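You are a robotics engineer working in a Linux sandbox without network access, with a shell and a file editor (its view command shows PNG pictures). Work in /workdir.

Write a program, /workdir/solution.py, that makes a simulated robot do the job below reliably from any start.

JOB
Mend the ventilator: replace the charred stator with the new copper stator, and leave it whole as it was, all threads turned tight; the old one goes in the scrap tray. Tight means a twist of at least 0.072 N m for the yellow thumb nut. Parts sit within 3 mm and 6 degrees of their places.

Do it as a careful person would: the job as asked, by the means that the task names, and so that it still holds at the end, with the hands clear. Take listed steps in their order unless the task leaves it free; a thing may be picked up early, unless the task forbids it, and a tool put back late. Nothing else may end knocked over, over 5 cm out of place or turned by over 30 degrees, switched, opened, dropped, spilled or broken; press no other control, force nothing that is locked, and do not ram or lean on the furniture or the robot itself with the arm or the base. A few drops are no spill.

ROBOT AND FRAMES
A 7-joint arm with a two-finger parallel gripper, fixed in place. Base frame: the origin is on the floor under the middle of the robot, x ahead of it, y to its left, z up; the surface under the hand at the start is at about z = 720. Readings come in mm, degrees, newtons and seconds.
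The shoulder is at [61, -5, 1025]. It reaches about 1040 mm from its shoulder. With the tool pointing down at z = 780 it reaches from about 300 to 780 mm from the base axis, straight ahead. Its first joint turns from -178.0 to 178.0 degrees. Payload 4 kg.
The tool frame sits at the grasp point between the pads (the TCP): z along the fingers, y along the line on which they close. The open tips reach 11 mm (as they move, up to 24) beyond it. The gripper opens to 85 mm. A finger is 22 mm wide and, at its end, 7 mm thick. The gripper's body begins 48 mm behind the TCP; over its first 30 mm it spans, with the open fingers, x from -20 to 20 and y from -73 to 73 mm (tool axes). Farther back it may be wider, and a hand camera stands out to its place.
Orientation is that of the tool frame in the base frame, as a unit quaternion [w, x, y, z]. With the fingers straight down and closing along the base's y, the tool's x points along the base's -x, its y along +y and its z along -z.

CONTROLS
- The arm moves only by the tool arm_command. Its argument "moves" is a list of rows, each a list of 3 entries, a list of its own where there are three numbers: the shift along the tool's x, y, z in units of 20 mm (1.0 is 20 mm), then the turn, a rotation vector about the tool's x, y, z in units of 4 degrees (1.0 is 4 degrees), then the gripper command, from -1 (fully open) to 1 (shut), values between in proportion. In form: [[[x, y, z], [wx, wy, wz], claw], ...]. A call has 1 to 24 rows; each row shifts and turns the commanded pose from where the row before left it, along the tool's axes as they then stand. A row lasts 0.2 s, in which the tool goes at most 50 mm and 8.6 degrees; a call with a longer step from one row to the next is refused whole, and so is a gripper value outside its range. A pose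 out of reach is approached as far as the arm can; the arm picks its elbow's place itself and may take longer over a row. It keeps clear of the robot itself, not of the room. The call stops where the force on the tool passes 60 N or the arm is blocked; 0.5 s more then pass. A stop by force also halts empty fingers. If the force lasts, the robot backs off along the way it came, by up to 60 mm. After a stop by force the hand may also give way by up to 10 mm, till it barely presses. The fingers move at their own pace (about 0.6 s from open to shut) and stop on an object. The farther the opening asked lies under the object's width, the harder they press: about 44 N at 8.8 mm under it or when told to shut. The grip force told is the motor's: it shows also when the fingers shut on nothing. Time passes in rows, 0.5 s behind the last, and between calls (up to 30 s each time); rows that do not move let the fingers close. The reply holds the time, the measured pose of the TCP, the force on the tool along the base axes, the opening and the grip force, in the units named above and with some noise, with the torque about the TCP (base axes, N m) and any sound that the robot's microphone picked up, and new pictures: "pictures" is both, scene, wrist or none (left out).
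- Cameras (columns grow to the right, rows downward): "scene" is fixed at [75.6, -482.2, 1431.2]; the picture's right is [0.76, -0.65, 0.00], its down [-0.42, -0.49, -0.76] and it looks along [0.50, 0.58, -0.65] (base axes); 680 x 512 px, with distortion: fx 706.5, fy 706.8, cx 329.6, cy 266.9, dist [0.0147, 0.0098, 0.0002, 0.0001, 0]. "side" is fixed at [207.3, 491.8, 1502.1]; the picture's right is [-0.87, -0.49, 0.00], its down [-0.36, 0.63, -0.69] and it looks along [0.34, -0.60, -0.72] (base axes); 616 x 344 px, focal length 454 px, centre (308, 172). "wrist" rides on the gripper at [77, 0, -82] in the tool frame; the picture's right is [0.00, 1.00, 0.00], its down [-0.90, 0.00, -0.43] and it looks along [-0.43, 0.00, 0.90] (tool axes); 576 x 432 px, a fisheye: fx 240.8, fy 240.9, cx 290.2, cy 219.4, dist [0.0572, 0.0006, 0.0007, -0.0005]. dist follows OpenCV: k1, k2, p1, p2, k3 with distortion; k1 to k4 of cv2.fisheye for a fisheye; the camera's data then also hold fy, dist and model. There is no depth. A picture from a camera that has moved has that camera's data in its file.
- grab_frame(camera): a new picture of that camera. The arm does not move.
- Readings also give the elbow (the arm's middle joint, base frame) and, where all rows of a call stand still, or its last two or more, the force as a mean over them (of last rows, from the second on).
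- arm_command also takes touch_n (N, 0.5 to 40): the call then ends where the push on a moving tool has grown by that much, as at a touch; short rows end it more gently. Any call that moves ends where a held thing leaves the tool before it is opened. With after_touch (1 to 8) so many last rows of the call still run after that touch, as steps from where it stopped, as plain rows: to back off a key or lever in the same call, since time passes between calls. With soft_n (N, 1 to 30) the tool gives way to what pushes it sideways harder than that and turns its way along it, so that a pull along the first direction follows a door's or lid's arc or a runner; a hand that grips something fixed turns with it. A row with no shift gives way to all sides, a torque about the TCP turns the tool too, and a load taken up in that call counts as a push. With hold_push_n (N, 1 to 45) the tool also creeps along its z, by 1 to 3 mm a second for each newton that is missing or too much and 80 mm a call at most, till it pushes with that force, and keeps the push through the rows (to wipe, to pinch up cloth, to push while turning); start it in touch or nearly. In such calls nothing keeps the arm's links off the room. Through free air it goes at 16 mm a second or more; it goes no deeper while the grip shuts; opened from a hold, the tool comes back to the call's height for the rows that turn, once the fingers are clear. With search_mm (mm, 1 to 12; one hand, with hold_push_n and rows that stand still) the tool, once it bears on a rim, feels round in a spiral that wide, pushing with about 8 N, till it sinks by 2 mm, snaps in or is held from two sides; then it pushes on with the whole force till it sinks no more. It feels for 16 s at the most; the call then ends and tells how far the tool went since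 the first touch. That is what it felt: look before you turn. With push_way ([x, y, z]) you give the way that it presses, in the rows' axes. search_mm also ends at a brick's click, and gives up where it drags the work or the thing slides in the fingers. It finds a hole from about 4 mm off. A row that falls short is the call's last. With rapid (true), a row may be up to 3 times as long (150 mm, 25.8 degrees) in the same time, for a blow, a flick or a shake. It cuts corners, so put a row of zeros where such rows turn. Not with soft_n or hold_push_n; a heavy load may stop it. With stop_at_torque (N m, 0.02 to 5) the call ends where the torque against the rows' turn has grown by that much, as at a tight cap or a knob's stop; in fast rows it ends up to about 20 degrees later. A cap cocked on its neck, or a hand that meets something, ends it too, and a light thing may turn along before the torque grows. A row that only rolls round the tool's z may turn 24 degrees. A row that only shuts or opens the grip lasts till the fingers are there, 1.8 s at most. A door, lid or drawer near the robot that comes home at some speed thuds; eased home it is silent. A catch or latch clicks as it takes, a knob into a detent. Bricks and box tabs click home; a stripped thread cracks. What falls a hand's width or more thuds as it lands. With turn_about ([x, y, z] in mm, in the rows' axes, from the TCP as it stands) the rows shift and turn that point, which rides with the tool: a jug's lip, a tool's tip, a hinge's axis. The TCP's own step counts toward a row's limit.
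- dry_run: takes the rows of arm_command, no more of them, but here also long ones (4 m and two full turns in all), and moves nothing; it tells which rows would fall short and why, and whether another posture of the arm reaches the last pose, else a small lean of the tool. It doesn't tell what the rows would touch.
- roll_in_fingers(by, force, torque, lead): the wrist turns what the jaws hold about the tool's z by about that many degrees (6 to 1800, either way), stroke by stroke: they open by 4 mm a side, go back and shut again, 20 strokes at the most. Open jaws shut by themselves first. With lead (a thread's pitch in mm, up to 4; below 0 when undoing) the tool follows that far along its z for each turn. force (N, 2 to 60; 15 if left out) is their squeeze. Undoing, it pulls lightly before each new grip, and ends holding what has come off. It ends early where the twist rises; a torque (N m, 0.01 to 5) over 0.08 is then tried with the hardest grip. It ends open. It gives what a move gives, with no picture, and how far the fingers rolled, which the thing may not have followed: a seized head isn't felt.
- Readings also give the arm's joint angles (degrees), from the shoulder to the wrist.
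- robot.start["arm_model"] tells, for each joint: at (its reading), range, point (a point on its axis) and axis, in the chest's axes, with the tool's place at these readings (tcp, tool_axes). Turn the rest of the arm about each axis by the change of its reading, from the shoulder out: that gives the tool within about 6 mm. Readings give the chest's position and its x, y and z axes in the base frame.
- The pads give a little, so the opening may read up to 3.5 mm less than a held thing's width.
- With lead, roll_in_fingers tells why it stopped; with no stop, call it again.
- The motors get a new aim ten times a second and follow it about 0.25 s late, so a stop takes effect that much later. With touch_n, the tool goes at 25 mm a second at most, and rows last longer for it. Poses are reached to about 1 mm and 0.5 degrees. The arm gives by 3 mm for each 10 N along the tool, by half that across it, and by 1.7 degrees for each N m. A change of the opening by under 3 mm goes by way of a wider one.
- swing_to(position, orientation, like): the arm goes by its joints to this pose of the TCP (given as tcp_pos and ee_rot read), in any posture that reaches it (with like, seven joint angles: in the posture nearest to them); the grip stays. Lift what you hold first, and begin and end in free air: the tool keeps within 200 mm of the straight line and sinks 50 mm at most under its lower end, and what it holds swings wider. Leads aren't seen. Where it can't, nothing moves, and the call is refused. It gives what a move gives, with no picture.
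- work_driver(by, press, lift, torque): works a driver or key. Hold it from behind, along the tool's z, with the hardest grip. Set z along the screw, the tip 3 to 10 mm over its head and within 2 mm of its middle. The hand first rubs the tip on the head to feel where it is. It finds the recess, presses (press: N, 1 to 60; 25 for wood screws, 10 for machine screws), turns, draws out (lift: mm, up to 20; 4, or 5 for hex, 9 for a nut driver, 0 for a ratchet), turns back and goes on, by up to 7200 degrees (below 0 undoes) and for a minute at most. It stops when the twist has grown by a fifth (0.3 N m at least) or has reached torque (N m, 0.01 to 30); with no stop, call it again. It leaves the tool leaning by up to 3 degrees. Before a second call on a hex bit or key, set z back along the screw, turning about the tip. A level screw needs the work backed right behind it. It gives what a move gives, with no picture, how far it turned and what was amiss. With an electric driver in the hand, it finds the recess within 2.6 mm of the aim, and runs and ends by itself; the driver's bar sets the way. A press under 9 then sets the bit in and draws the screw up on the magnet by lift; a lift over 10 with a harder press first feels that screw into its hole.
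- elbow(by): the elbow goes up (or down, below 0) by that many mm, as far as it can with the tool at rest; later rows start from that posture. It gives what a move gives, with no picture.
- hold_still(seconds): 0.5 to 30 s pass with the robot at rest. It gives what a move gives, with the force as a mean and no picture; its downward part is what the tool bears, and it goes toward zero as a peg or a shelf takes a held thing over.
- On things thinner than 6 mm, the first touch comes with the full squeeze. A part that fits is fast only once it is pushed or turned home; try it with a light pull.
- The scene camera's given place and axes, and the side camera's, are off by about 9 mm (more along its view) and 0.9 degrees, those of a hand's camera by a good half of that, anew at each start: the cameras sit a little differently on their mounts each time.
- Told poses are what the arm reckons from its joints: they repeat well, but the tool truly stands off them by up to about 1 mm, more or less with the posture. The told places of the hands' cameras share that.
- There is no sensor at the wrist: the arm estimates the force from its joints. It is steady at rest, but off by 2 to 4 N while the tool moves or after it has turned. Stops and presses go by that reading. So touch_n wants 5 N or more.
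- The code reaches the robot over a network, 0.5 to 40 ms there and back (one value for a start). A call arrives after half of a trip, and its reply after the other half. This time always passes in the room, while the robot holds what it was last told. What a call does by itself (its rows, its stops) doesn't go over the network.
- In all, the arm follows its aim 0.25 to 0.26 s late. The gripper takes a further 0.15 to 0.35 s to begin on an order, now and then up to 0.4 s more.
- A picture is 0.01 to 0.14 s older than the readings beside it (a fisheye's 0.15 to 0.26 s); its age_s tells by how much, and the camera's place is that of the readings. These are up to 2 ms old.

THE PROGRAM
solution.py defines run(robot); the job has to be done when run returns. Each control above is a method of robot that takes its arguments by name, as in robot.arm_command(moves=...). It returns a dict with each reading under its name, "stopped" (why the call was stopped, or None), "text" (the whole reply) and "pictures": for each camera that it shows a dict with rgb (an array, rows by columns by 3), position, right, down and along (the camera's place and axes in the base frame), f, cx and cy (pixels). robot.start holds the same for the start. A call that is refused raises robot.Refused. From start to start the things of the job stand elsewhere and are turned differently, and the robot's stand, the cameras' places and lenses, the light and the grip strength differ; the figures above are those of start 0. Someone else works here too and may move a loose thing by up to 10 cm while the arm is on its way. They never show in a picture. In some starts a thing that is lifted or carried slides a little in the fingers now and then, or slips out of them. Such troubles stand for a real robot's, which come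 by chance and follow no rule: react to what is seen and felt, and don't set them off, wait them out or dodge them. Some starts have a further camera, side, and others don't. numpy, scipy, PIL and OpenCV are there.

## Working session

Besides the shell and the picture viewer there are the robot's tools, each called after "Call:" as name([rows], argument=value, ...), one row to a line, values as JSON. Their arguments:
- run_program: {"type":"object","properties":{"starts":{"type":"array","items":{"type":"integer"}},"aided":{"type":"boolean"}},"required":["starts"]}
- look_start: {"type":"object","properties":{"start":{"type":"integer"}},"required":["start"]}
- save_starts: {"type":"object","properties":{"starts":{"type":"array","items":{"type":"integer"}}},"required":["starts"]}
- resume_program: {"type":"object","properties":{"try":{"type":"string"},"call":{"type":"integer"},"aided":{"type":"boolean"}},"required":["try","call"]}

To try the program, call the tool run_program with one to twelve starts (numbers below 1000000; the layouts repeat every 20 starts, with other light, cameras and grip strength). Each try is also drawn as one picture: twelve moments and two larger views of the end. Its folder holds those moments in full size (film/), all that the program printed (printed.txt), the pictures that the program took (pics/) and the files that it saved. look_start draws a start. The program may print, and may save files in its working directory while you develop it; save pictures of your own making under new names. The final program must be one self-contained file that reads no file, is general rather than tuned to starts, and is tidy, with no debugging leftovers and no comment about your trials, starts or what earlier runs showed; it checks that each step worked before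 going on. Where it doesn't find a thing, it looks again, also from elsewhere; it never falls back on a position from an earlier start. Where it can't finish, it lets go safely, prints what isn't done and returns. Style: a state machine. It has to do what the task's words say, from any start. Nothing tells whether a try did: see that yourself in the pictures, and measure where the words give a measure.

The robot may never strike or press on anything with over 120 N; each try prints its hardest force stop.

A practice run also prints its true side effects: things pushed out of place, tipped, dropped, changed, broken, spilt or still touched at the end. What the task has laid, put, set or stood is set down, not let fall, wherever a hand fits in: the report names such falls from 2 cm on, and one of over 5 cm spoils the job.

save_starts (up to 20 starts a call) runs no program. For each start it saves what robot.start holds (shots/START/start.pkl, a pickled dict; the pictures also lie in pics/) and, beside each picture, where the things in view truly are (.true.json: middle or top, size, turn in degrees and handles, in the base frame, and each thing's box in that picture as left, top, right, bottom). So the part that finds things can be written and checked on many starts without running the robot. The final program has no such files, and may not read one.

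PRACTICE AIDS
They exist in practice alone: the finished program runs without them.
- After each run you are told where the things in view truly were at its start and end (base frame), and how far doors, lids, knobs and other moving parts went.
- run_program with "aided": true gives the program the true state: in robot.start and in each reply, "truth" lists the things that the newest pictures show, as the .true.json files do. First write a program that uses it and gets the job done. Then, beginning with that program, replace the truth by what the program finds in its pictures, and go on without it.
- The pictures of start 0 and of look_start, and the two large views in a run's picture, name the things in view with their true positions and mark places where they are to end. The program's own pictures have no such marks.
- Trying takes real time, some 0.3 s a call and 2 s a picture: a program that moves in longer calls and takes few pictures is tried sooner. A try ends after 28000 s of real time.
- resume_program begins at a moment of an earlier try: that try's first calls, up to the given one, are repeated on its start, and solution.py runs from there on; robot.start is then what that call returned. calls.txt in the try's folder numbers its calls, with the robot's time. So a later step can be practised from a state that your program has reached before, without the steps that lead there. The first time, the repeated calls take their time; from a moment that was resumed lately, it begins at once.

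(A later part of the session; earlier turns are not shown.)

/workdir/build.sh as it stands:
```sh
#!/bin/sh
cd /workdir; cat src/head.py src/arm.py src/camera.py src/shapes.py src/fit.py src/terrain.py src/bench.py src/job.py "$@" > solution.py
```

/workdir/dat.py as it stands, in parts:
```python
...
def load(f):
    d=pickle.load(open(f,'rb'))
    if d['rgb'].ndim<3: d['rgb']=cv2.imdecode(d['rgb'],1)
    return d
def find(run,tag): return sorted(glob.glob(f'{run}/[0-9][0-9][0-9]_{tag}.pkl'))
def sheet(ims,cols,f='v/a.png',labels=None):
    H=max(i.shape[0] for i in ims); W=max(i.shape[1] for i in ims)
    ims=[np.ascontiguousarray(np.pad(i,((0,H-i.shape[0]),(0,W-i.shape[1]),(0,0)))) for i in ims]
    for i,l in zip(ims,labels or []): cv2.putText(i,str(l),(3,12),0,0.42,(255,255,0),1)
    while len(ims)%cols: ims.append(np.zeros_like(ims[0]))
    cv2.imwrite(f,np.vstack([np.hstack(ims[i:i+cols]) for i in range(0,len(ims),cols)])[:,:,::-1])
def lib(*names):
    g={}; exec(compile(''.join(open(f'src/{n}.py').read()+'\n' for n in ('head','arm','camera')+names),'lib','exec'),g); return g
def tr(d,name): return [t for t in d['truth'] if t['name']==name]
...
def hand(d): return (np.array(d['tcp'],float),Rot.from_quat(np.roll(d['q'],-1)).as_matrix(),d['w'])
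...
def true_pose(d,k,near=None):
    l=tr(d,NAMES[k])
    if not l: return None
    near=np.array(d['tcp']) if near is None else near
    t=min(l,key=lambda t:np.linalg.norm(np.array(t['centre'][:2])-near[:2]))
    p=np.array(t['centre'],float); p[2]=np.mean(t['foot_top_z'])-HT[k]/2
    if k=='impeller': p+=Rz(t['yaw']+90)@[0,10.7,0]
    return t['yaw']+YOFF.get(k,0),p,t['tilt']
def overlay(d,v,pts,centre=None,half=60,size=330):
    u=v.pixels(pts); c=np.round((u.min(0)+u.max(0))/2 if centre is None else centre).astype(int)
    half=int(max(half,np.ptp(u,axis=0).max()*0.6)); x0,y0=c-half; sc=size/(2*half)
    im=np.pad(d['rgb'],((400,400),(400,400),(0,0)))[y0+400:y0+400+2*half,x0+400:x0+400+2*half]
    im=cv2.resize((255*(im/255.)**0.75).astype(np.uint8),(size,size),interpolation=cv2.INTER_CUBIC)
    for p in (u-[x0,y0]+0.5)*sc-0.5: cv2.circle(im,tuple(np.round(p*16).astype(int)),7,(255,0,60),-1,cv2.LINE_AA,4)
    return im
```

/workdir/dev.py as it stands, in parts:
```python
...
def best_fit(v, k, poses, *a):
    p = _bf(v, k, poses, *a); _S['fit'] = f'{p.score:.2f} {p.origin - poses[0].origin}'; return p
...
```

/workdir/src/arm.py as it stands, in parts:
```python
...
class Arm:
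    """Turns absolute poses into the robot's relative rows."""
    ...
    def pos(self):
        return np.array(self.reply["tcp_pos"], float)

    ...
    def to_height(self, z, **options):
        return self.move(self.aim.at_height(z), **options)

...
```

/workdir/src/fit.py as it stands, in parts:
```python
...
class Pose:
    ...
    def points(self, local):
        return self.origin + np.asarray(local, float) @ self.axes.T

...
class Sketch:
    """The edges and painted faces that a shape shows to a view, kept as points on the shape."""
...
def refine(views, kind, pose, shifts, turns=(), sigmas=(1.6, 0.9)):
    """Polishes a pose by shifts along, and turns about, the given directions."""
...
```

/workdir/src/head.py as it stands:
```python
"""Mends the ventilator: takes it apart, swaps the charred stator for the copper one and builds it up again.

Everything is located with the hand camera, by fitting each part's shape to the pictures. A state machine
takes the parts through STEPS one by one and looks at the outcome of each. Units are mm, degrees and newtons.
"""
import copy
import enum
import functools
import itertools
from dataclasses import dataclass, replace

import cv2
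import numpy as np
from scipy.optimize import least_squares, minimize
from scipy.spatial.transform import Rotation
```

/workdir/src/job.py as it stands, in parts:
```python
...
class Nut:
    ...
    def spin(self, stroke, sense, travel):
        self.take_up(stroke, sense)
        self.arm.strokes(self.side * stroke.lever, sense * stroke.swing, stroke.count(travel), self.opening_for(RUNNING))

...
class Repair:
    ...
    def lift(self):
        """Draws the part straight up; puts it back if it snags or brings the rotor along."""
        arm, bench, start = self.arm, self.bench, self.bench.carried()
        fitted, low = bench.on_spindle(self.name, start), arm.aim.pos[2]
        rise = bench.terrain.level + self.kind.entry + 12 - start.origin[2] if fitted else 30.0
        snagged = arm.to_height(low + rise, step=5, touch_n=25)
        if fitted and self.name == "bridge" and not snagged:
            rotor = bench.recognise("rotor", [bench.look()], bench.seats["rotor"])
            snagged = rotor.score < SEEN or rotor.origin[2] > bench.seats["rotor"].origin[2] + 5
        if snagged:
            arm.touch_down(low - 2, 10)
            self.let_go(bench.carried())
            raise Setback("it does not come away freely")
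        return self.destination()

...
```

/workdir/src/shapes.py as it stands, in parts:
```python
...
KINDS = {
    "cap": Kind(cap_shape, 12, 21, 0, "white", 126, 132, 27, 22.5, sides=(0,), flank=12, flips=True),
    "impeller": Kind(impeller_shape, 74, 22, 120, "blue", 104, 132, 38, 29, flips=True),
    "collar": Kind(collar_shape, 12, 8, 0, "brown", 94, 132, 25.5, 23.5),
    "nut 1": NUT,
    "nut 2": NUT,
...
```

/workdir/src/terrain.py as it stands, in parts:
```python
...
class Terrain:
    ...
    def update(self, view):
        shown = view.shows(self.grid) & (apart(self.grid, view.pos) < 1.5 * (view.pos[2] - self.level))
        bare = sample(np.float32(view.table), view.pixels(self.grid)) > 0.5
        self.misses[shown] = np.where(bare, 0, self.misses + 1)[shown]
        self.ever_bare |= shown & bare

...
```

View /workdir/runs/022_start13/film.png

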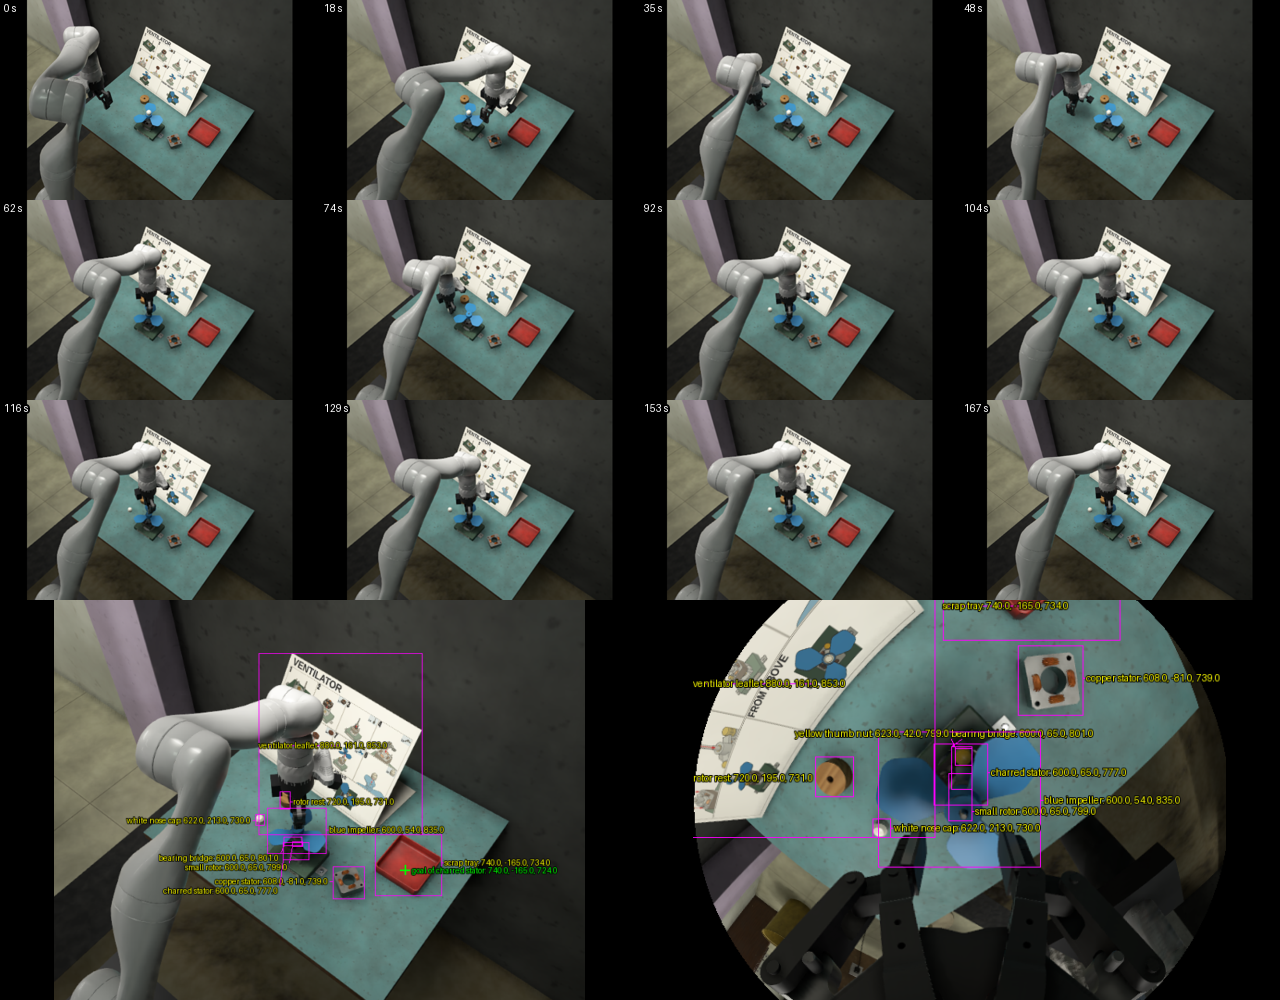

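```bash
cd /workdir && grep -A14 -m1 "SEE cap spindle" runs/022_start13/detail.txt | cut -c1-200; cat > t_q.py <<'E'
from dat import *
for r in ('runs/022_start13','runs/022_start0','runs/021_start13'):
  print(r)
  for f in sorted(glob.glob(r+'/0*.pkl'))[1:14]:
    d=load(f); print(f.split('/')[-1],[(n[:9],t['foot_top_z'],t['tilt'],t['yaw']) for n in ('white nose cap','blue impeller','brown oil collar','small rotor') for t in tr(d,n)])
E
python3 t_q.py | cut -c1-230 | awk 'NR<16 || /runs/ || /impeller_/'
```

```text
t=60 SEE cap spindle 0.54 [600.3  65.2 845.1] yaw 29.8 tilt 0 d [ 0.   0.  -0.4] ERR [ 0.3  0.2 -0.9] 0.0 cpu 0.1
t=60 STATE PICK [('cap', 'table')] 1
   t=61 n=1 p=[600.7  64.8 917.3] e=[ 0.4 -0.4 -0.2] y=134.8 pi=0 F=[0.0, 1.9, -1.5] w=40.3 gf=0.0 j=[  1  38 -10  76   6  66 -57] []  
   t=62 n=3 p=[601.   64.7 896.9] e=[ 0.7 -0.5 -0.6] y=134.8 pi=0 F=[0.3, 0.8, 2.2] w=40.3 gf=0.1 j=[  1  40  -9  78   7  63 -57] []  
   t=63 n=2 p=[600.2  65.7 897.5] e=[ 0.6 -0.  -0.5] y=134.8 pi=0 F=[0.6, 0.7, 1.5] w=40.3 gf=0.1 j=[  2  40  -9  78   7  63 -57] []  
   t=65 n=9 p=[599.5  65.2 871.8] e=[-0.1 -0.5 -0.7] y=134.8 pi=0 F=[-1.6, -0.2, -0.4] w=40.3 gf=0.0 j=[  2  41  -9  80   7  59 -57] ['touch_']  
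   t=67 n=2 p=[600.   65.1 873.1] e=[ 0.4 -0.6  0.6] y=134.8 pi=0 F=[-1.5, 0.2, -0.8] w=22.7 gf=34.6 j=[  2  41  -9  80   7  59 -57] []  
t=67 STATE LIFT [('cap', 'table')] 1
   t=68 n=4 p=[599.9  65.6 891.3] e=[ 0.3 -0.1  0.8] y=134.8 pi=0 F=[1.2, -1.0, -0.2] w=22.7 gf=34.3 j=[  2  40  -9  79   6  62 -57] ['touch_']  ['heard: pop']
t=68 STATE PARK [('cap', 'table')] 1
   t=71 n=9 p=[620.7 213.8 766.9] e=[ 0.5 -0.9 -0.2] y=156.0 pi=0 F=[1.3, 0.4, -0.9] w=22.7 gf=35.1 j=[ 15  56 -12  70  12  54 -53] []  
   t=73 n=14 p=[621.4 213.9 746.9] e=[0. 0. 0.] y=155.9 pi=0 F=[-0.6, -1.4, 1.4] w=22.7 gf=34.9 j=[ 15  58 -12  71  13  52 -53] ['touch_'] stopped in row 9: the force on the tool changed by as much as
   t=74 n=2 p=[621.4 213.9 746.9] e=[0. 0. 0.] y=155.9 pi=0 F=[-0.3, -1.2, 1.4] w=38.7 gf=0.1 j=[ 15  58 -12  71  13  52 -53] []  
   t=75 n=3 p=[621.2 213.9 791.5] e=[-0.2  0.  -0.4] y=155.9 pi=0 F=[-0.2, -0.3, -0.9] w=38.7 gf=0.0 j=[ 15  54 -12  70  12  57 -52] []  
t=75 STATE LOCATE [('cap', 'table')] 1
runs/022_start13
001_cap_survey.pkl [('white nos', [846.0, 867.0], 0, -90.0), ('blue impe', [824.0, 846.0], 0, -90.0), ('small rot', [747.0, 852.0], 0, -90.0)]
002_cap_survey.pkl [('white nos', [846.0, 867.0], 0, -90.0), ('blue impe', [824.0, 846.0], 0, -90.0), ('brown oil', [814.0, 822.0], 0, -90.0), ('small rot', [747.0, 852.0], 0, -90.0)]
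003_cap_survey.pkl [('white nos', [846.0, 867.0], 0, -90.0), ('blue impe', [824.0, 846.0], 0, -90.0), ('small rot', [747.0, 852.0], 0, -90.0)]
004_cap_survey.pkl [('white nos', [846.0, 867.0], 0, -90.0), ('blue impe', [824.0, 846.0], 0, -90.0), ('small rot', [747.0, 852.0], 0, -90.0)]
005_cap_survey.pkl [('white nos', [846.0, 867.0], 0, -90.0), ('blue impe', [824.0, 846.0], 0, -90.0), ('brown oil', [814.0, 822.0], 0, -90.0), ('small rot', [747.0, 852.0], 0, -90.0)]
006_cap_survey.pkl [('white nos', [846.0, 867.0], 0, -90.0), ('blue impe', [824.0, 846.0], 0, -90.0), ('small rot', [747.0, 852.0], 0, -90.0)]
007_cap_locate.pkl [('white nos', [846.0, 867.0], 0, -90.0), ('blue impe', [824.0, 846.0], 0, -90.0), ('small rot', [747.0, 852.0], 0, -90.0)]
008_cap_locate.pkl [('white nos', [720.0, 741.0], 0, -69.0), ('blue impe', [822.0, 845.0], 0, -91.0), ('small rot', [747.0, 852.0], 0, -88.0)]
009_impeller_locate.pkl [('white nos', [720.0, 741.0], 0, -69.0), ('blue impe', [822.0, 845.0], 0, -91.0), ('small rot', [747.0, 852.0], 0, -88.0)]
010_impeller_locate.pkl [('white nos', [720.0, 741.0], 0, -69.0), ('blue impe', [821.0, 846.0], 1, -90.0), ('small rot', [747.0, 852.0], 0, -88.0)]
011_impeller_locate.pkl [('white nos', [720.0, 741.0], 0, -69.0), ('blue impe', [821.0, 846.0], 1, -91.0), ('small rot', [747.0, 852.0], 0, -89.0)]
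012_impeller_locate.pkl [('white nos', [720.0, 741.0], 0, -69.0), ('blue impe', [821.0, 846.0], 1, -91.0), ('small rot', [747.0, 852.0], 0, -89.0)]
013_impeller_locate.pkl [('white nos', [720.0, 741.0], 0, -69.0), ('blue impe', [821.0, 846.0], 1, -91.0), ('small rot', [747.0, 852.0], 0, -88.0)]
runs/022_start0
009_impeller_locate.pkl [('white nos', [720.0, 741.0], 0, -106.0), ('blue impe', [824.0, 846.0], 0, -90.0), ('brown oil', [814.0, 822.0], 0, -90.0), ('small rot', [747.0, 852.0], 0, -90.0)]
010_impeller_locate.pkl [('white nos', [720.0, 741.0], 0, -106.0), ('blue impe', [720.0, 742.0], 0, -61.0), ('brown oil', [814.0, 822.0], 0, -90.0), ('small rot', [747.0, 852.0], 0, -90.0)]
runs/021_start13
010_impeller_off_see.pkl [('white nos', [720.0, 741.0], 0, -135.0), ('blue impe', [824.0, 846.0], 0, -90.0), ('small rot', [747.0, 852.0], 0, -90.0)]
011_impeller_off_grip.pkl [('white nos', [720.0, 741.0], 0, -135.0), ('blue impe', [824.0, 846.0], 0, -90.0), ('brown oil', [814.0, 822.0], 0, -90.0), ('small rot', [747.0, 852.0], 0, -90.0)]
012_impeller_up.pkl [('white nos', [720.0, 741.0], 0, -135.0), ('blue impe', [866.0, 888.0], 0, -90.0), ('brown oil', [814.0, 822.0], 0, -90.0), ('small rot', [747.0, 852.0], 0, -90.0)]
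013_impeller_park_held.pkl [('white nos', [720.0, 741.0], 0, -135.0), ('blue impe', [736.0, 758.0], 0, -90.0), ('small rot', [747.0, 852.0], 0, -90.0)]
```

```bash
cd /workdir && awk '$2>60 && $2<95' runs/022_start13/calls.txt | tr '\n' ';'; cat > x_hdr.py <<'E'
np.set_printoptions(suppress=True, precision=1, linewidth=200)
def start(robot, width):
    import pickle
    robot.start.setdefault('arm_model', pickle.load(open('/workdir/shots/0/start.pkl','rb'))['arm_model'])
    a = Arm(robot); a.aim.width = width; return a
def tell(a, tag, names=('white nose cap','blue impeller','brown oil collar','small rotor')):
    r = a.reply; h=[l for l in r['text'].split('\n') if 'heard' in l]
    tr = a.robot.grab_frame(camera='scene')['truth']
    print(tag, a.pos, 'aim', round(a.aim.pos[2],1), r['force'], a.width, [(t['name'][:7], t['foot_top_z'], t['tilt']) for t in tr if t['name'] in names], h or '', r['stopped'] or '')
E
cat > x1.py <<'E'
def run(robot):
    a = start(robot, 0); tell(a,'0')
    for k in range(10):
        a.to_height(a.aim.pos[2]+1.5, rest=1); tell(a,k)
E
cat src/head.py src/arm.py x_hdr.py x1.py > solution.py
```

```text
26 61.0 s arm_command;27 62.1 s arm_command;28 63.0 s arm_command;29 65.3 s arm_command;30 66.7 s arm_command;31 68.0 s arm_command;32 70.6 s arm_command;33 72.9 s arm_command;34 74.2 s arm_command;35 75.4 s arm_command;36 76.1 s arm_command;37 77.5 s arm_command;38 79.9 s arm_command;39 80.6 s arm_command;40 81.6 s arm_command;41 82.8 s arm_command;42 83.7 s arm_command;43 86.0 s arm_command;44 87.5 s arm_command;45 89.3 s arm_command;46 90.7 s arm_command;47 92.4 s arm_command;48 93.6 s arm_command;49 94.9 s arm_command;
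```

Call:
resume_program(try="022_start13", call=30, aided=true)

```text
start 13: the program ran to its end; ended at 77 s after 21 calls; force stops 0; side effects: cf nose is still touched; picture: runs/023_start13/film.png
truly, at the start (base frame, mm): copper stator middle [608.0, -81.0, 739.0], turned -122.0 degrees; small rotor middle [600.0, 65.0, 799.0], turned -90.0 degrees; bearing bridge middle [600.0, 65.0, 801.0], turned -90.0 degrees; blue impeller middle [600.0, 54.0, 835.0], turned -90.0 degrees; white nose cap middle [600.0, 65.0, 857.0], turned -90.0 degrees; charred stator middle [600.0, 65.0, 777.0], turned -90.0 degrees; scrap top [740.0, -165.0, 724.0], turned -90.0 degrees; rotor rest middle [720.0, 195.0, 731.0], turned -90.0 degrees
truly, at the end (base frame, mm): copper stator middle [608.0, -81.0, 739.0], turned -122.0 degrees; small rotor middle [600.0, 65.0, 799.0], turned -90.0 degrees; bearing bridge middle [600.0, 65.0, 801.0], turned -90.0 degrees; blue impeller middle [600.0, 54.0, 835.0], turned -90.0 degrees; yellow thumb nut middle [623.0, 42.0, 799.0], turned -90.0 degrees; white nose cap middle [600.0, 65.0, 872.0], turned -90.0 degrees; charred stator middle [600.0, 65.0, 777.0], turned -90.0 degrees; scrap top [740.0, -165.0, 724.0], turned -90.0 degrees; rotor rest middle [720.0, 195.0, 731.0], turned -90.0 degrees; ventilator leaflet middle [880.0, 161.0, 853.0], turned -95.0 degrees; scrap tray middle [740.0, -165.0, 734.0], turned -90.0 degrees
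0 [599.7  65.5 872.8] aim 872.8 [-1.5, 0.2, -0.8] 22.7 [('small r', [747.0, 852.0], 0), ('blue im', [824.0, 846.0], 0), ('white n', [846.0, 867.0], 0)]  
0 [599.5  65.5 872.8] aim 874.3 [-0.7, -0.4, -2.8] 22.7 [('small r', [747.0, 852.0], 0), ('blue im', [824.0, 846.0], 0), ('white n', [846.0, 867.0], 0)]  
1 [599.7  65.3 874.7] aim 875.8 [-1.7, -0.9, -3.1] 22.7 [('small r', [749.0, 854.0], 0), ('blue im', [825.0, 848.0], 0), ('white n', [848.0, 869.0], 0)]  
2 [599.8  65.1 876.1] aim 877.3 [-1.6, -0.6, -2.6] 22.7 [('small r', [750.0, 855.0], 0), ('brown o', [814.0, 822.0], 0), ('blue im', [827.0, 849.0], 0), ('white n', [849.0, 870.0], 0)]  
3 [599.7  65.1 877.8] aim 878.8 [-1.3, -0.3, -3.0] 22.7 [('small r', [752.0, 857.0], 0), ('brown o', [814.0, 822.0], 0), ('blue im', [828.0, 851.0], 0), ('white n', [851.0, 872.0], 0)]  
4 [599.9  65.2 879.6] aim 880.3 [-1.6, 0.0, -3.4] 22.7 [('small r', [754.0, 858.0], 0), ('brown o', [814.0, 822.0], 0), ('blue im', [830.0, 853.0], 0), ('white n', [853.0, 874.0], 0)]  
5 [599.7  65.2 880.1] aim 881.8 [-0.9, -0.8, -5.4] 22.7 [('small r', [754.0, 859.0], 0), ('brown o', [814.0, 822.0], 0), ('blue im', [831.0, 853.0], 0), ('white n', [853.0, 874.0], 0)]  
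6 [600.2  65.3 884.2] aim 883.3 [-0.4, -0.2, -1.2] 22.7 [('small r', [747.0, 852.0], 0), ('blue im', [824.0, 846.0], 0), ('white n', [857.0, 878.0], 0)] ['heard: pop'] 
7 [600.1  65.7 884.8] aim 884.8 [-0.5, 0.4, -0.4] 22.7 [('small r', [747.0, 852.0], 0), ('blue im', [824.0, 846.0], 0), ('white n', [858.0, 879.0], 0)]  
8 [600.2  65.6 886.2] aim 886.3 [-0.7, 0.3, -1.2] 22.7 [('small r', [747.0, 852.0], 0), ('blue im', [824.0, 846.0], 0), ('white n', [859.0, 880.0], 0)]  
9 [599.8  65.7 887.9] aim 887.8 [-0.6, 0.4, -1.7] 22.7 [('small r', [747.0, 852.0], 0), ('blue im', [824.0, 846.0], 0), ('white n', [861.0, 882.0], 0)]
```

```bash
cd /workdir && cat > x1.py <<'E'
def run(robot):
    a = start(robot, 0); N=('blue impeller','small rotor'); tell(a,'0',N)
    a.to_height(a.aim.pos[2]+7, step=2, rest=1); tell(a,'7',N)
    for k in range(9):
        a.to_height(a.aim.pos[2]+2.5, rest=1); tell(a,k,N)
E
cat src/head.py src/arm.py x_hdr.py x1.py > solution.py
```

```text
(no output)
```

Call:
resume_program(try="022_start13", call=44, aided=true)

```text
start 13: the program ran to its end; ended at 98 s after 21 calls; force stops 0; side effects: cf impeller is still touched; picture: runs/024_start13/film.png
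truly, at the start (base frame, mm): copper stator middle [608.0, -81.0, 739.0], turned -122.0 degrees; small rotor middle [600.0, 65.0, 799.0], turned -90.0 degrees; bearing bridge middle [600.0, 65.0, 801.0], turned -90.0 degrees; blue impeller middle [600.0, 54.0, 835.0], turned -90.0 degrees; white nose cap middle [600.0, 65.0, 857.0], turned -90.0 degrees; charred stator middle [600.0, 65.0, 777.0], turned -90.0 degrees; scrap top [740.0, -165.0, 724.0], turned -90.0 degrees; rotor rest middle [720.0, 195.0, 731.0], turned -90.0 degrees
truly, at the end (base frame, mm): copper stator middle [608.0, -81.0, 739.0], turned -122.0 degrees; small rotor middle [600.0, 65.0, 799.0], turned -88.0 degrees; bearing bridge middle [600.0, 65.0, 801.0], turned -90.0 degrees; brown oil collar middle [600.0, 65.0, 818.0], turned -90.0 degrees; blue impeller middle [600.0, 54.0, 862.0], turned -91.0 degrees; yellow thumb nut middle [623.0, 42.0, 799.0], turned -90.0 degrees; yellow thumb nut middle [577.0, 88.0, 799.0], turned -90.0 degrees; white nose cap middle [622.0, 213.0, 730.0], turned -69.0 degrees; charred stator middle [600.0, 65.0, 777.0], turned -90.0 degrees; scrap top [740.0, -165.0, 724.0], turned -90.0 degrees; rotor rest middle [720.0, 195.0, 731.0], turned -90.0 degrees; ventilator leaflet middle [880.0, 161.0, 853.0], turned -95.0 degrees; scrap tray middle [740.0, -165.0, 734.0], turned -90.0 degrees
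0 [599.7  65.1 861.9] aim 861.9 [0.5, -0.1, 1.2] 30.1 [('small r', [747.0, 852.0], 0), ('blue im', [822.0, 845.0], 0)]  
7 [599.8  65.1 868.1] aim 868.9 [1.3, 0.1, -1.9] 30.1 [('small r', [753.0, 858.0], 0), ('blue im', [827.0, 852.0], 1)]  
0 [599.9  65.2 869.2] aim 871.4 [1.1, 0.4, -4.1] 30.1 [('small r', [754.0, 859.0], 0), ('blue im', [829.0, 853.0], 1)]  
1 [600.   65.3 869.2] aim 873.9 [1.9, 0.5, -10.0] 30.1 [('small r', [754.0, 859.0], 0), ('blue im', [829.0, 853.0], 1)]  
2 [600.   65.2 869.3] aim 876.4 [2.4, 0.9, -14.5] 30.1 [('small r', [754.0, 859.0], 0), ('blue im', [829.0, 853.0], 1)]  
3 [600.   65.2 869.4] aim 878.9 [3.5, 1.0, -19.3] 30.1 [('small r', [754.0, 859.0], 0), ('blue im', [829.0, 853.0], 1)]  
4 [600.7  65.6 873.1] aim 881.4 [0.1, 0.4, -4.7] 30.1 [('small r', [747.0, 852.0], 1), ('blue im', [839.0, 861.0], 0)]  
5 [600.5  64.8 883.4] aim 883.9 [0.0, -0.2, 0.0] 30.1 [('small r', [747.0, 852.0], 0), ('blue im', [843.0, 867.0], 1)]  
6 [600.8  65.4 886.4] aim 886.4 [-1.1, -0.6, -1.0] 30.1 [('small r', [747.0, 852.0], 0), ('blue im', [846.0, 870.0], 1)]  
7 [600.7  65.5 888.3] aim 888.9 [-0.8, -1.7, -0.1] 30.1 [('small r', [747.0, 852.0], 0), ('blue im', [848.0, 872.0], 1)]  
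8 [600.4  65.4 890.3] aim 891.4 [-0.5, -0.6, -0.5] 30.1 [('small r', [747.0, 852.0], 0), ('blue im', [850.0, 874.0], 1)]
```

```bash
cd /workdir && sed -i 's/step=5, touch_n=25/step=5, touch_n=40/' src/job.py && python3 - <<'E'
s=open('dev.py').read()
s='\n'.join(l for l in s.split('\n') if 'dry_run' not in l)
open('dev.py','w').write(s)
E
./build.sh dev.py
```

```text
(no output)
```

Call:
run_program(starts=[0,5,6,13], aided=true)

```text
start 0: the program ran to its end; ended at 1137 s after 573 calls; force stops 0; side effects: none; picture: runs/025_start0/film.png
truly, at the start (base frame, mm): copper stator middle [581.0, 241.0, 739.0], turned -89.0 degrees; small rotor middle [500.0, 15.0, 799.0], turned -90.0 degrees; bearing bridge middle [500.0, 15.0, 801.0], turned -90.0 degrees; brown oil collar middle [500.0, 15.0, 818.0], turned -90.0 degrees; blue impeller middle [500.0, 4.0, 835.0], turned -90.0 degrees; yellow thumb nut middle [477.0, 38.0, 799.0], turned -90.0 degrees; white nose cap middle [500.0, 15.0, 857.0], turned -90.0 degrees; charred stator middle [500.0, 15.0, 777.0], turned -90.0 degrees; scrap top [640.0, -215.0, 724.0], turned -90.0 degrees; scrap tray middle [640.0, -215.0, 734.0], turned -90.0 degrees
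truly, at the end (base frame, mm): copper stator middle [500.0, 15.0, 777.0], turned -90.0 degrees; small rotor middle [500.0, 15.0, 799.0], turned -90.0 degrees; bearing bridge middle [500.0, 15.0, 801.0], turned -90.0 degrees; brown oil collar middle [500.0, 15.0, 818.0], turned -81.0 degrees; blue impeller middle [500.0, 5.0, 835.0], turned -90.0 degrees; yellow thumb nut middle [523.0, -8.0, 799.0], turned -53.0 degrees; yellow thumb nut middle [477.0, 38.0, 799.0], turned -83.0 degrees; white nose cap middle [500.0, 15.0, 857.0], turned -92.0 degrees; charred stator middle [640.0, -214.0, 743.0], turned -135.0 degrees; scrap top [640.0, -215.0, 724.0], turned -90.0 degrees; rotor rest middle [620.0, 144.0, 731.0], turned -90.0 degrees; ventilator leaflet middle [814.0, 15.0, 853.0], turned -90.0 degrees; scrap tray middle [640.0, -215.0, 734.0], turned -90.0 degrees
t=506 HELD rotor False [ -0.5   0.  101.5] [ 1.  -1.2 -0. ] 0.0 0.53 [1.5 0.5 0. ] ERR [0.6 1.  0.4] 0.0
t=603 HELD rotor False [  0.1   0.  103.2] [-1.7 -0.6 -0. ] 0.0 0.42 [-0.8  1.6  0. ] ERR [-0.6  1.3 -0.7] 0.0
t=668 HELD nut 1 False [ 4.1  0.  30.4] [ 7.4 -1.4  0. ] 0.0 0.29 [7.5 0.8 0. ] ERR [ 7.6  0.5 -1. ] 0.0
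The ventilator is mended, and the charred stator is in the scrap tray.
t=1137 cpu 36

start 5: the program ran to its end; ended at 1253 s after 645 calls; force stops 0; side effects: cf nose is still touched; picture: runs/025_start5/film.png
truly, at the start (base frame, mm): copper stator middle [720.0, 286.0, 739.0], turned -131.0 degrees; small rotor middle [500.0, 15.0, 799.0], turned -90.0 degrees; bearing bridge middle [500.0, 15.0, 801.0], turned -90.0 degrees; blue impeller middle [500.0, 4.0, 835.0], turned -90.0 degrees; white nose cap middle [500.0, 15.0, 857.0], turned -90.0 degrees; charred stator middle [500.0, 15.0, 777.0], turned -90.0 degrees; scrap top [640.0, -215.0, 724.0], turned -90.0 degrees; rotor rest middle [620.0, 145.0, 731.0], turned -90.0 degrees
truly, at the end (base frame, mm): copper stator middle [500.0, 15.0, 777.0], turned 91.0 degrees; small rotor middle [500.0, 15.0, 799.0], turned -91.0 degrees; bearing bridge middle [500.0, 15.0, 801.0], turned -90.0 degrees; blue impeller middle [500.0, 5.0, 835.0], turned -89.0 degrees; yellow thumb nut middle [523.0, -8.0, 799.0], turned -116.0 degrees; white nose cap middle [500.0, 15.0, 857.0], turned -84.0 degrees; charred stator middle [643.0, -215.0, 743.0], turned -135.0 degrees; scrap top [640.0, -215.0, 724.0], turned -90.0 degrees; rotor rest middle [618.0, 144.0, 731.0], turned -90.0 degrees; scrap tray middle [640.0, -215.0, 734.0], turned -90.0 degrees; ventilator leaflet middle [814.0, 15.0, 853.0], turned -90.0 degrees
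t=1145 SETBACK PRESS [('cap', 'ventilator')] it is not home at [  0.2   0.4 171.1]
t=1172 SETBACK PRESS [('cap', 'ventilator')] it is not home at [ -0.    0.2 171. ]
t=1199 SETBACK PRESS [('cap', 'ventilator')] it is not home at [ -0.   -0.7 170.8]
t=1226 SETBACK PRESS [('cap', 'ventilator')] it is not home at [  0.3  -0.3 170.9]
t=1253 SETBACK PRESS [('cap', 'ventilator')] it is not home at [  0.2  -0.3 171.1]
Not done (it is not home): cap to the ventilator
t=1253 cpu 40

start 6: the program ran to its end; ended at 1206 s after 619 calls; force stops 0; side effects: cf nose is still touched; picture: runs/025_start6/film.png
truly, at the start (base frame, mm): copper stator middle [714.0, 184.0, 739.0], turned -114.0 degrees; small rotor middle [450.0, -85.0, 799.0], turned -90.0 degrees; bearing bridge middle [450.0, -85.0, 801.0], turned -90.0 degrees; blue impeller middle [450.0, -96.0, 835.0], turned -90.0 degrees; yellow thumb nut middle [427.0, -62.0, 799.0], turned -90.0 degrees; white nose cap middle [450.0, -85.0, 857.0], turned -90.0 degrees; charred stator middle [450.0, -85.0, 777.0], turned -90.0 degrees; scrap top [590.0, -315.0, 724.0], turned -90.0 degrees; rotor rest middle [570.0, 45.0, 731.0], turned -90.0 degrees; ventilator leaflet middle [764.0, -85.0, 853.0], turned -90.0 degrees
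truly, at the end (base frame, mm): copper stator middle [450.0, -85.0, 777.0], turned -90.0 degrees; small rotor middle [450.0, -85.0, 799.0], turned -89.0 degrees; bearing bridge middle [450.0, -85.0, 801.0], turned -91.0 degrees; blue impeller middle [451.0, -96.0, 835.0], turned -89.0 degrees; yellow thumb nut middle [473.0, -108.0, 799.0], turned -86.0 degrees; yellow thumb nut middle [427.0, -62.0, 799.0], turned -117.0 degrees; white nose cap middle [451.0, -86.0, 857.0], turned -81.0 degrees; charred stator middle [590.0, -315.0, 743.0], turned -45.0 degrees; scrap top [590.0, -315.0, 724.0], turned -90.0 degrees; rotor rest middle [570.0, 44.0, 731.0], turned -90.0 degrees; scrap tray middle [590.0, -315.0, 734.0], turned -90.0 degrees; ventilator leaflet middle [764.0, -86.0, 853.0], turned -90.0 degrees
t=1097 SETBACK PRESS [('cap', 'ventilator')] it is not home at [  0.8  -0.3 171. ]
t=1124 SETBACK PRESS [('cap', 'ventilator')] it is not home at [  0.6  -0.5 171.1]
t=1151 SETBACK PRESS [('cap', 'ventilator')] it is not home at [  0.8  -0.3 170.9]
t=1179 SETBACK PRESS [('cap', 'ventilator')] it is not home at [  0.3  -0.  171.1]
t=1206 SETBACK PRESS [('cap', 'ventilator')] it is not home at [ -0.4  -0.2 170.9]
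Not done (it is not home): cap to the ventilator
t=1206 cpu 40

start 13: the program ran to its end; ended at 1277 s after 652 calls; force stops 0; side effects: cf nose is still touched; picture: runs/025_start13/film.png
truly, at the start (base frame, mm): copper stator middle [608.0, -81.0, 739.0], turned -122.0 degrees; small rotor middle [600.0, 65.0, 799.0], turned -90.0 degrees; bearing bridge middle [600.0, 65.0, 801.0], turned -90.0 degrees; blue impeller middle [600.0, 54.0, 835.0], turned -90.0 degrees; white nose cap middle [600.0, 65.0, 857.0], turned -90.0 degrees; charred stator middle [600.0, 65.0, 777.0], turned -90.0 degrees; scrap top [740.0, -165.0, 724.0], turned -90.0 degrees; rotor rest middle [720.0, 195.0, 731.0], turned -90.0 degrees
truly, at the end (base frame, mm): copper stator middle [600.0, 65.0, 777.0], turned -89.0 degrees; small rotor middle [600.0, 65.0, 799.0], turned -84.0 degrees; bearing bridge middle [600.0, 65.0, 801.0], turned -90.0 degrees; blue impeller middle [600.0, 55.0, 835.0], turned -91.0 degrees; yellow thumb nut middle [623.0, 42.0, 799.0], turned -133.0 degrees; white nose cap middle [600.0, 65.0, 857.0], turned -61.0 degrees; charred stator middle [743.0, -165.0, 743.0], turned -135.0 degrees; scrap top [740.0, -165.0, 724.0], turned -90.0 degrees; rotor rest middle [721.0, 195.0, 731.0], turned -90.0 degrees; ventilator leaflet middle [880.0, 161.0, 853.0], turned -95.0 degrees; scrap tray middle [740.0, -165.0, 734.0], turned -90.0 degrees
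t=93 SETBACK LIFT [('impeller', 'table')] it slipped out of the fingers at [  3.9   1.1 191.7]
t=111 SPOT impeller 0.59 [  0.    0.  102.3] yaw 53 tilt 0 ERR [ 0.5  0.2 -1.2] -0.4 cpu 0.7
t=334 SETBACK PARK [('nut 1', 'table')] it slipped out of the fingers at [  88.6 -107.3   53.6]
t=351 SPOT nut 1 0.78 [  94.2 -110.5    0. ] yaw 0 tilt 0 ERR [ 0.3  0.  -0.5] 0.0 cpu 1.1
t=1166 SETBACK PRESS [('cap', 'ventilator')] it is not home at [  0.4   0.4 171.1]
t=1194 SETBACK PRESS [('cap', 'ventilator')] it is not home at [  0.6   0.6 171.2]
t=1222 SETBACK PRESS [('cap', 'ventilator')] it is not home at [  0.8  -0.4 171.1]
t=1250 SETBACK PRESS [('cap', 'ventilator')] it is not home at [ -0.  -0. 171.]
t=1277 SETBACK PRESS [('cap', 'ventilator')] it is not home at [  0.2   0.2 170.9]
Not done (it is not home): cap to the ventilator
t=1277 cpu 37
```

```bash
cd /workdir; grep -A4 -m1 "STATE PRESS" runs/025_start5/detail.txt | cut -c1-200; grep -A2 -m1 "STATE LIFT \[('imp" runs/025_start13/detail.txt | cut -c1-230; for s in 0 5 6 13; do echo == $s; grep "HELD\|SINK\|went since" runs/025_start$s/detail.txt | awk '/went since/{sub(/.*\[.the tool went since the first touch/,"   search"); print; next} {print}' | grep -v "SINK.*True -\?[01]\." | awk '!(/HELD cap/ && c++>0)' | cut -c1-130; done
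```

```text
t=1141 STATE PRESS [('cap', 'ventilator')] 1
   t=1143 n=2 p=[499.4  15.2 916.3] e=[-0.1 -0.3 -0.2] y=134.8 pi=0 F=[0.6, -0.1, 0.5] w=0.0 gf=28.4 j=[  5  25   4  99  -2  55 -46] []  
   t=1143 n=1 p=[499.6  15.2 901.3] e=[ 0.1 -0.2  0.4] y=134.8 pi=0 F=[-0.4, 0.7, 1.9] w=0.0 gf=27.9 j=[  4  27   4 100  -2  53 -46] []  
   t=1145 n=6 p=[499.7  15.8 890.8] e=[0.2 0.4 5.9] y=134.8 pi=0 F=[-2.2, 0.7, 11.9] w=0.0 gf=25.1 j=[  5  28   4 102  -2  51 -46] ['touch_']  
t=1145 SETBACK PRESS [('cap', 'ventilator')] it is not home at [  0.2   0.4 171.1]
t=90 STATE LIFT [('impeller', 'table')] 1
   t=93 n=9 p=[604.2  66.2 911.2] e=[0. 0. 0.] y=134.8 pi=1 F=[-0.5, -1.7, -1.1] w=0.0 gf=27.8 j=[  2  38  -8  77   6  64 -56] ['touch_'] stopped in row 9: the held thing left the tool; the commanded pose is  
t=93 SETBACK LIFT [('impeller', 'table')] it slipped out of the fingers at [  3.9   1.1 191.7]
== 0
t=506 HELD rotor False [ -0.5   0.  101.5] [ 1.  -1.2 -0. ] 0.0 0.53 [1.5 0.5 0. ] ERR [0.6 1.  0.4] 0.0
t=518 HELD rotor True [  0.6  -1.2 101.6] [0.  0.1 0. ] 0.0 0.52 [-0.1 -0.2  0. ] ERR [0.6 1.  0.2] 0.0
t=576 HELD new stator True [-0.3  0.  33.1] [ 0.1 -0.4  0. ] 0.3 0.30 [0.2 0.8 0. ] ERR [-0.3  0.8 -0.5] 0.1
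t=603 HELD rotor False [  0.1   0.  103.2] [-1.7 -0.6 -0. ] 0.0 0.42 [-0.8  1.6  0. ] ERR [-0.6  1.3 -0.7] 0.0
t=612 HELD rotor True [ -1.6  -0.6 103.1] [ 0.4 -0.2 -0. ] 0.0 0.41 [ 0.8 -0.3  0. ] ERR [-0.5  1.2 -0.2] 0.0
t=640 HELD bridge True [-0.5  0.  40.1] [ 0.5 -0.4  0. ] 1.4 0.46 [1.1 0.3 0. ] ERR [-0.9  1.  -0.2] -0.6
t=668 HELD nut 1 False [ 4.1  0.  30.4] [ 7.4 -1.4  0. ] 0.0 0.29 [7.5 0.8 0. ] ERR [ 7.6  0.5 -1. ] 0.0
t=689 HELD nut 1 True [ 4.4  0.  30.5] [ 0.2 -0.3  0. ] 0.0 0.45 [0.4 0.5 0. ] ERR [ 0.6  0.5 -0.7] 0.0
t=871 HELD nut 2 True [-4.3  0.  30.9] [ 0.3 -0.4 -0. ] 0.0 0.42 [0.6 0.7 0. ] ERR [0.5 0.3 0.1] 0.0
t=1067 HELD collar True [ 0.3  0.  25.3] [ 0.2 -0.4 -0. ] 0.0 0.55 [0.8 0.2 0. ] ERR [-0.1  0.7 -0.5] 0.0
t=1094 HELD impeller True [ 0.4  0.  39.5] [-0.2 -0.4  0. ] -0.0 0.54 [0.3 1.  0. ] ERR [-0.2 -0.  -0.4] 0.1
t=1119 HELD cap True [ 0.3  0.  26.3] [ 0.3 -0.4 -0. ] 0.0 0.47 [1.  0.2 0. ] ERR [-0.5  0.7 -0.6] 0.0
== 5
t=512 HELD rotor True [ -1.1   0.  102.8] [ 0.4 -0.2 -0. ] 0.0 0.50 [ 0.9 -0.2  0. ] ERR [-0.6 -0.6 -0.2] 0.0
t=578 HELD new stator True [ 0.3  0.  31.6] [-0.1 -0.5 -0. ] 0.2 0.27 [-0.2  1.1  0. ] ERR [0.3 0.5 0.1] -0.8
   search: [0.0, 0.4, -0.4]']
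t=622 HELD rotor True [  1.    0.  100.4] [-0.5  0.1  0. ] 0.0 0.38 [-0.9  0.7  0. ] ERR [ 0.2 -0.3  0.5] 0.0
t=650 HELD bridge True [ 0.4  0.  41.6] [-0.  -0.2  0. ] 0.2 0.44 [0.1 0.4 0. ] ERR [-1.1  0.  -0.7] -0.1
t=676 HELD nut 1 True [ 4.   0.  30.4] [ 0.3 -0.3  0. ] 0.0 0.39 [0.7 0.6 0. ] ERR [-0.1 -0.  -0.2] 0.0
t=894 HELD nut 2 True [-4.1  0.  30.6] [-0.  -0.1 -0. ] 0.0 0.49 [0.  0.3 0. ] ERR [-0.1 -0.3 -0.4] 0.0
t=1082 HELD collar True [-0.4  0.  25.8] [-0.1 -0.   0. ] 0.0 0.54 [-0.2  0.2  0. ] ERR [ 0.3 -0.3 -0.5] 0.0
t=1108 HELD impeller True [-0.6  0.  39.2] [-0.1  0.  -0. ] -0.0 0.59 [-0.1  0.1  0. ] ERR [-0.6 -0.2 -0.7] 0.0
t=1133 HELD cap True [-0.   0.  25.8] [ 0.1 -0.2 -0. ] 0.0 0.50 [0.4 0.  0. ] ERR [-0.1 -0.  -0.8] 0.0
t=1218 SINK cap True -2.0
== 6
t=513 HELD rotor True [  0.1   0.  103. ] [-0.1 -0.  -0. ] 0.0 0.56 [-0.1  0.3  0. ] ERR [ 0.2 -0.3 -0.6] 0.0
t=575 HELD new stator True [ 0.2  0.  33.4] [-0.   0.2 -0. ] 0.3 0.25 [-0.1 -0.4  0. ] ERR [ 0.3 -0.3 -0.3] -0.6
t=607 HELD rotor True [ -1.7   0.  103.1] [-0.5 -0.2 -0. ] 0.0 0.49 [-0.1  1.1  0. ] ERR [ 0.5 -0.1  0.1] 0.0
t=634 HELD bridge True [ 0.5  0.  39.5] [ 0.3  0.1 -0. ] -0.5 0.46 [ 0.  -0.6  0. ] ERR [-0.   0.4 -0.8] 0.4
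t=661 HELD nut 1 True [ 3.8  0.  31.2] [-0.1 -0.   0. ] 0.0 0.43 [-0.2  0.   0. ] ERR [ 0.7 -0.1 -0.1] 0.0
t=850 HELD nut 2 True [-3.9  0.  30.7] [-0.2  0.2  0. ] 0.0 0.46 [-0.4 -0.4  0. ] ERR [ 0.6 -0.2 -0.1] 0.0
t=1036 HELD collar True [ 0.3  0.  24.5] [-0.1 -0.   0. ] 0.0 0.47 [-0.   0.1  0. ] ERR [-0.1 -0.5 -0.2] 0.0
t=1061 HELD impeller True [ 0.3  0.  37.8] [ 0.1 -0.  -0. ] -0.2 0.56 [ 0.1 -0.1  0. ] ERR [ 0.5 -0.6 -0.4] 0.0
t=1086 HELD cap True [ 0.1  0.  26.6] [ 0.1 -0.2 -0. ] 0.0 0.39 [ 0.5 -0.1  0. ] ERR [-0.3 -0.  -0.5] 0.0
t=1171 SINK cap True -2.2
== 13
t=572 HELD rotor True [  0.3   0.  103.5] [ 0.2 -0.4  0. ] 0.0 0.53 [0.8 0.4 0. ] ERR [ 0.4  0.3 -0.7] 0.0
t=627 HELD new stator True [-0.4  0.  31.4] [-0.2 -0.4 -0. ] -0.0 0.31 [-0.4  0.7  0. ] ERR [-0.   0.5 -0.2] -0.9
t=654 HELD rotor True [ -0.7   0.  102.8] [-0.  -0.7 -0. ] 0.0 0.37 [1. 1. 0.] ERR [1.1 0.7 0.1] 0.0
t=682 HELD bridge True [ 0.6  0.  40.4] [ 0.3 -0.2 -0. ] 0.8 0.44 [0.6 0.1 0. ] ERR [-0.3  0.5 -0.8] -0.5
t=708 HELD nut 1 True [ 4.5  0.  30.7] [ 0.4 -0.3  0. ] 0.0 0.44 [0.9 0.5 0. ] ERR [0.7 0.2 0.3] 0.0
t=896 HELD nut 2 True [-3.8  0.  30.6] [ 0.  0. -0.] 0.0 0.45 [ 0.1 -0.1  0. ] ERR [ 0.2  0.5 -1. ] 0.0
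   search: [-1.7, -1.9, -3.7]']
t=1098 HELD collar True [-0.1  0.  25.6] [-0.2 -0.2  0. ] 0.0 0.54 [0.1 0.6 0. ] ERR [-0.2  0.1 -0.3] 0.0
t=1126 HELD impeller True [ 0.9  0.  39. ] [ 0.2 -0.  -0. ] -1.6 0.53 [ 0.2 -0.3  0. ] ERR [ 0.3 -0.4  1.3] 0.5
t=1154 HELD cap True [ 0.7  0.  26.4] [ 0.2 -0.4 -0. ] 0.0 0.45 [0.8 0.3 0. ] ERR [ 0.   0.5 -0.7] 0.0
```

```bash
cd /workdir && grep "SEE" runs/025_start*/detail.txt | awk '{n=$3; k=4; if($4=="1"||$4=="2"||$4=="stator"){k=5; if($4=="stator")n=$3 $4}; key=n" "$k; s=$(k+1); if(!(key in mn)||s<mn[key])mn[key]=s; if(s>mx[key])mx[key]=s; c[key]++} END{for(k in mn)print k,c[k],mn[k],mx[k]}' | sort | tr '\n' ';'; echo; for s in 0 5 6 13; do grep "NUT\|STATE \(UN\)\?SCREW" runs/025_start$s/detail.txt | awk '/STATE/{printf "\n%s %s ",$1,$3; next} {printf "%s%s ",substr($3,1,1),$4}' | sed 's/w0.0/./g; s/w1.0/S/g; s/f0.0/-/g; s/f1.0/F/g'; done
```

```text
bridge free 8 0.53 0.62;bridge spindle 8 0.46 0.55;cap free 8 0.37 0.56;cap spindle 17 0.53 0.60;collar free 8 0.51 0.65;collar spindle 8 0.38 0.52;impeller free 8 0.60 0.64;impeller spindle 11 0.52 0.59;newstator free 4 0.37 0.54;newstator spindle 4 0.32 0.37;nut free 19 0.57 0.72;nut spindle 16 0.53 0.64;oldstator free 4 0.39 0.44;oldstator spindle 4 0.33 0.37;rest free 5 0.69 0.73;rotor free 8 0.44 0.52;rotor spindle 12 0.39 0.46;tray free 4 0.61 0.64;

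t=134 UNSCREW h0.0 . . h2.5 - - - F 
t=296 UNSCREW h0.0 . . h2.2 - - F 
t=698 SCREW h4.7 h0.2 S S S h0.2 
t=880 SCREW h4.6 h0.1 . . S S S h-0.2 
t=144 UNSCREW h0.0 . . h2.3 - - F 
t=309 UNSCREW h0.0 . . h2.2 - F 
t=685 SCREW h4.8 h0.1 S . . . . . S S h0.1 
t=901 SCREW h4.7 h0.2 S S S h-0.2 
t=148 UNSCREW h0.0 . . h2.1 - F 
t=304 UNSCREW h0.0 . . h2.2 - - F 
t=669 SCREW h4.5 h-0.2 S . S S h-0.2 
t=857 SCREW h4.7 h-0.1 S S S h0.2 
t=174 UNSCREW h0.0 . . h2.5 - - - F 
t=377 UNSCREW h0.0 . . h2.1 F 
t=716 SCREW h4.6 h-0.1 S S S h-0.3 
t=921 SCREW h4.6 h-0.1 S S S h0.1 
```

```bash
cd /workdir && cat >> dat.py <<'E'
def view_of(g,d): return g['View'](d,hand(d),d['mount'])
SHORT={'new stator':'new','old stator':'old','nut 1':'nut','nut 2':'nut'}
E
cat > t_q.py <<'E'
from dat import *
g=lib('shapes','fit'); globals().update(g); np.set_printoptions(suppress=True,precision=2)
ims=[];lab=[]
for f,k in [(find('runs/025_start0','nut1_insert')[0],'nut 1'),(find('runs/025_start0','nut1_insert')[1],'nut 1'),(find('runs/025_start6','newstator_insert')[0],'new stator'),(find('runs/025_start5','newstator_insert')[0],'new stator')]:
    d=load(f); v=view_of(g,d); y,p,t=true_pose(d,SHORT[k]); K=KINDS[k]
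    P=refine([v],K,Pose(spin(y),p),[X,Y],[Z] if K.period else []); Q=best_fit([v],K,[Pose(spin(y),p)],[X,Y],10)
    print(f,P.score,P.origin-p,Q.score,Q.origin-p)
    ims.append(overlay(d,v,P.points(Sketch(v,K,P).edge_points[:300]),half=45,size=400))
sheet(ims,2)
E
python3 t_q.py
```

```text
runs/025_start0/043_nut1_insert.pkl 0.429181774030432 [1.63 0.56 0.  ] 0.4354368661851016 [1.61 0.59 0.  ]
runs/025_start0/045_nut1_insert.pkl 0.45785714086092466 [1.2  0.75 0.  ] 0.44030189210290915 [1.23 0.8  0.  ]
runs/025_start6/031_newstator_insert.pkl 0.28626137046860844 [ 0.13 -0.46  0.  ] 0.28626137046860844 [ 0.13 -0.46  0.  ]
runs/025_start5/032_newstator_insert.pkl 0.26591580201885034 [0.08 0.77 0.  ] 0.26591580201885034 [0.08 0.77 0.  ]
```

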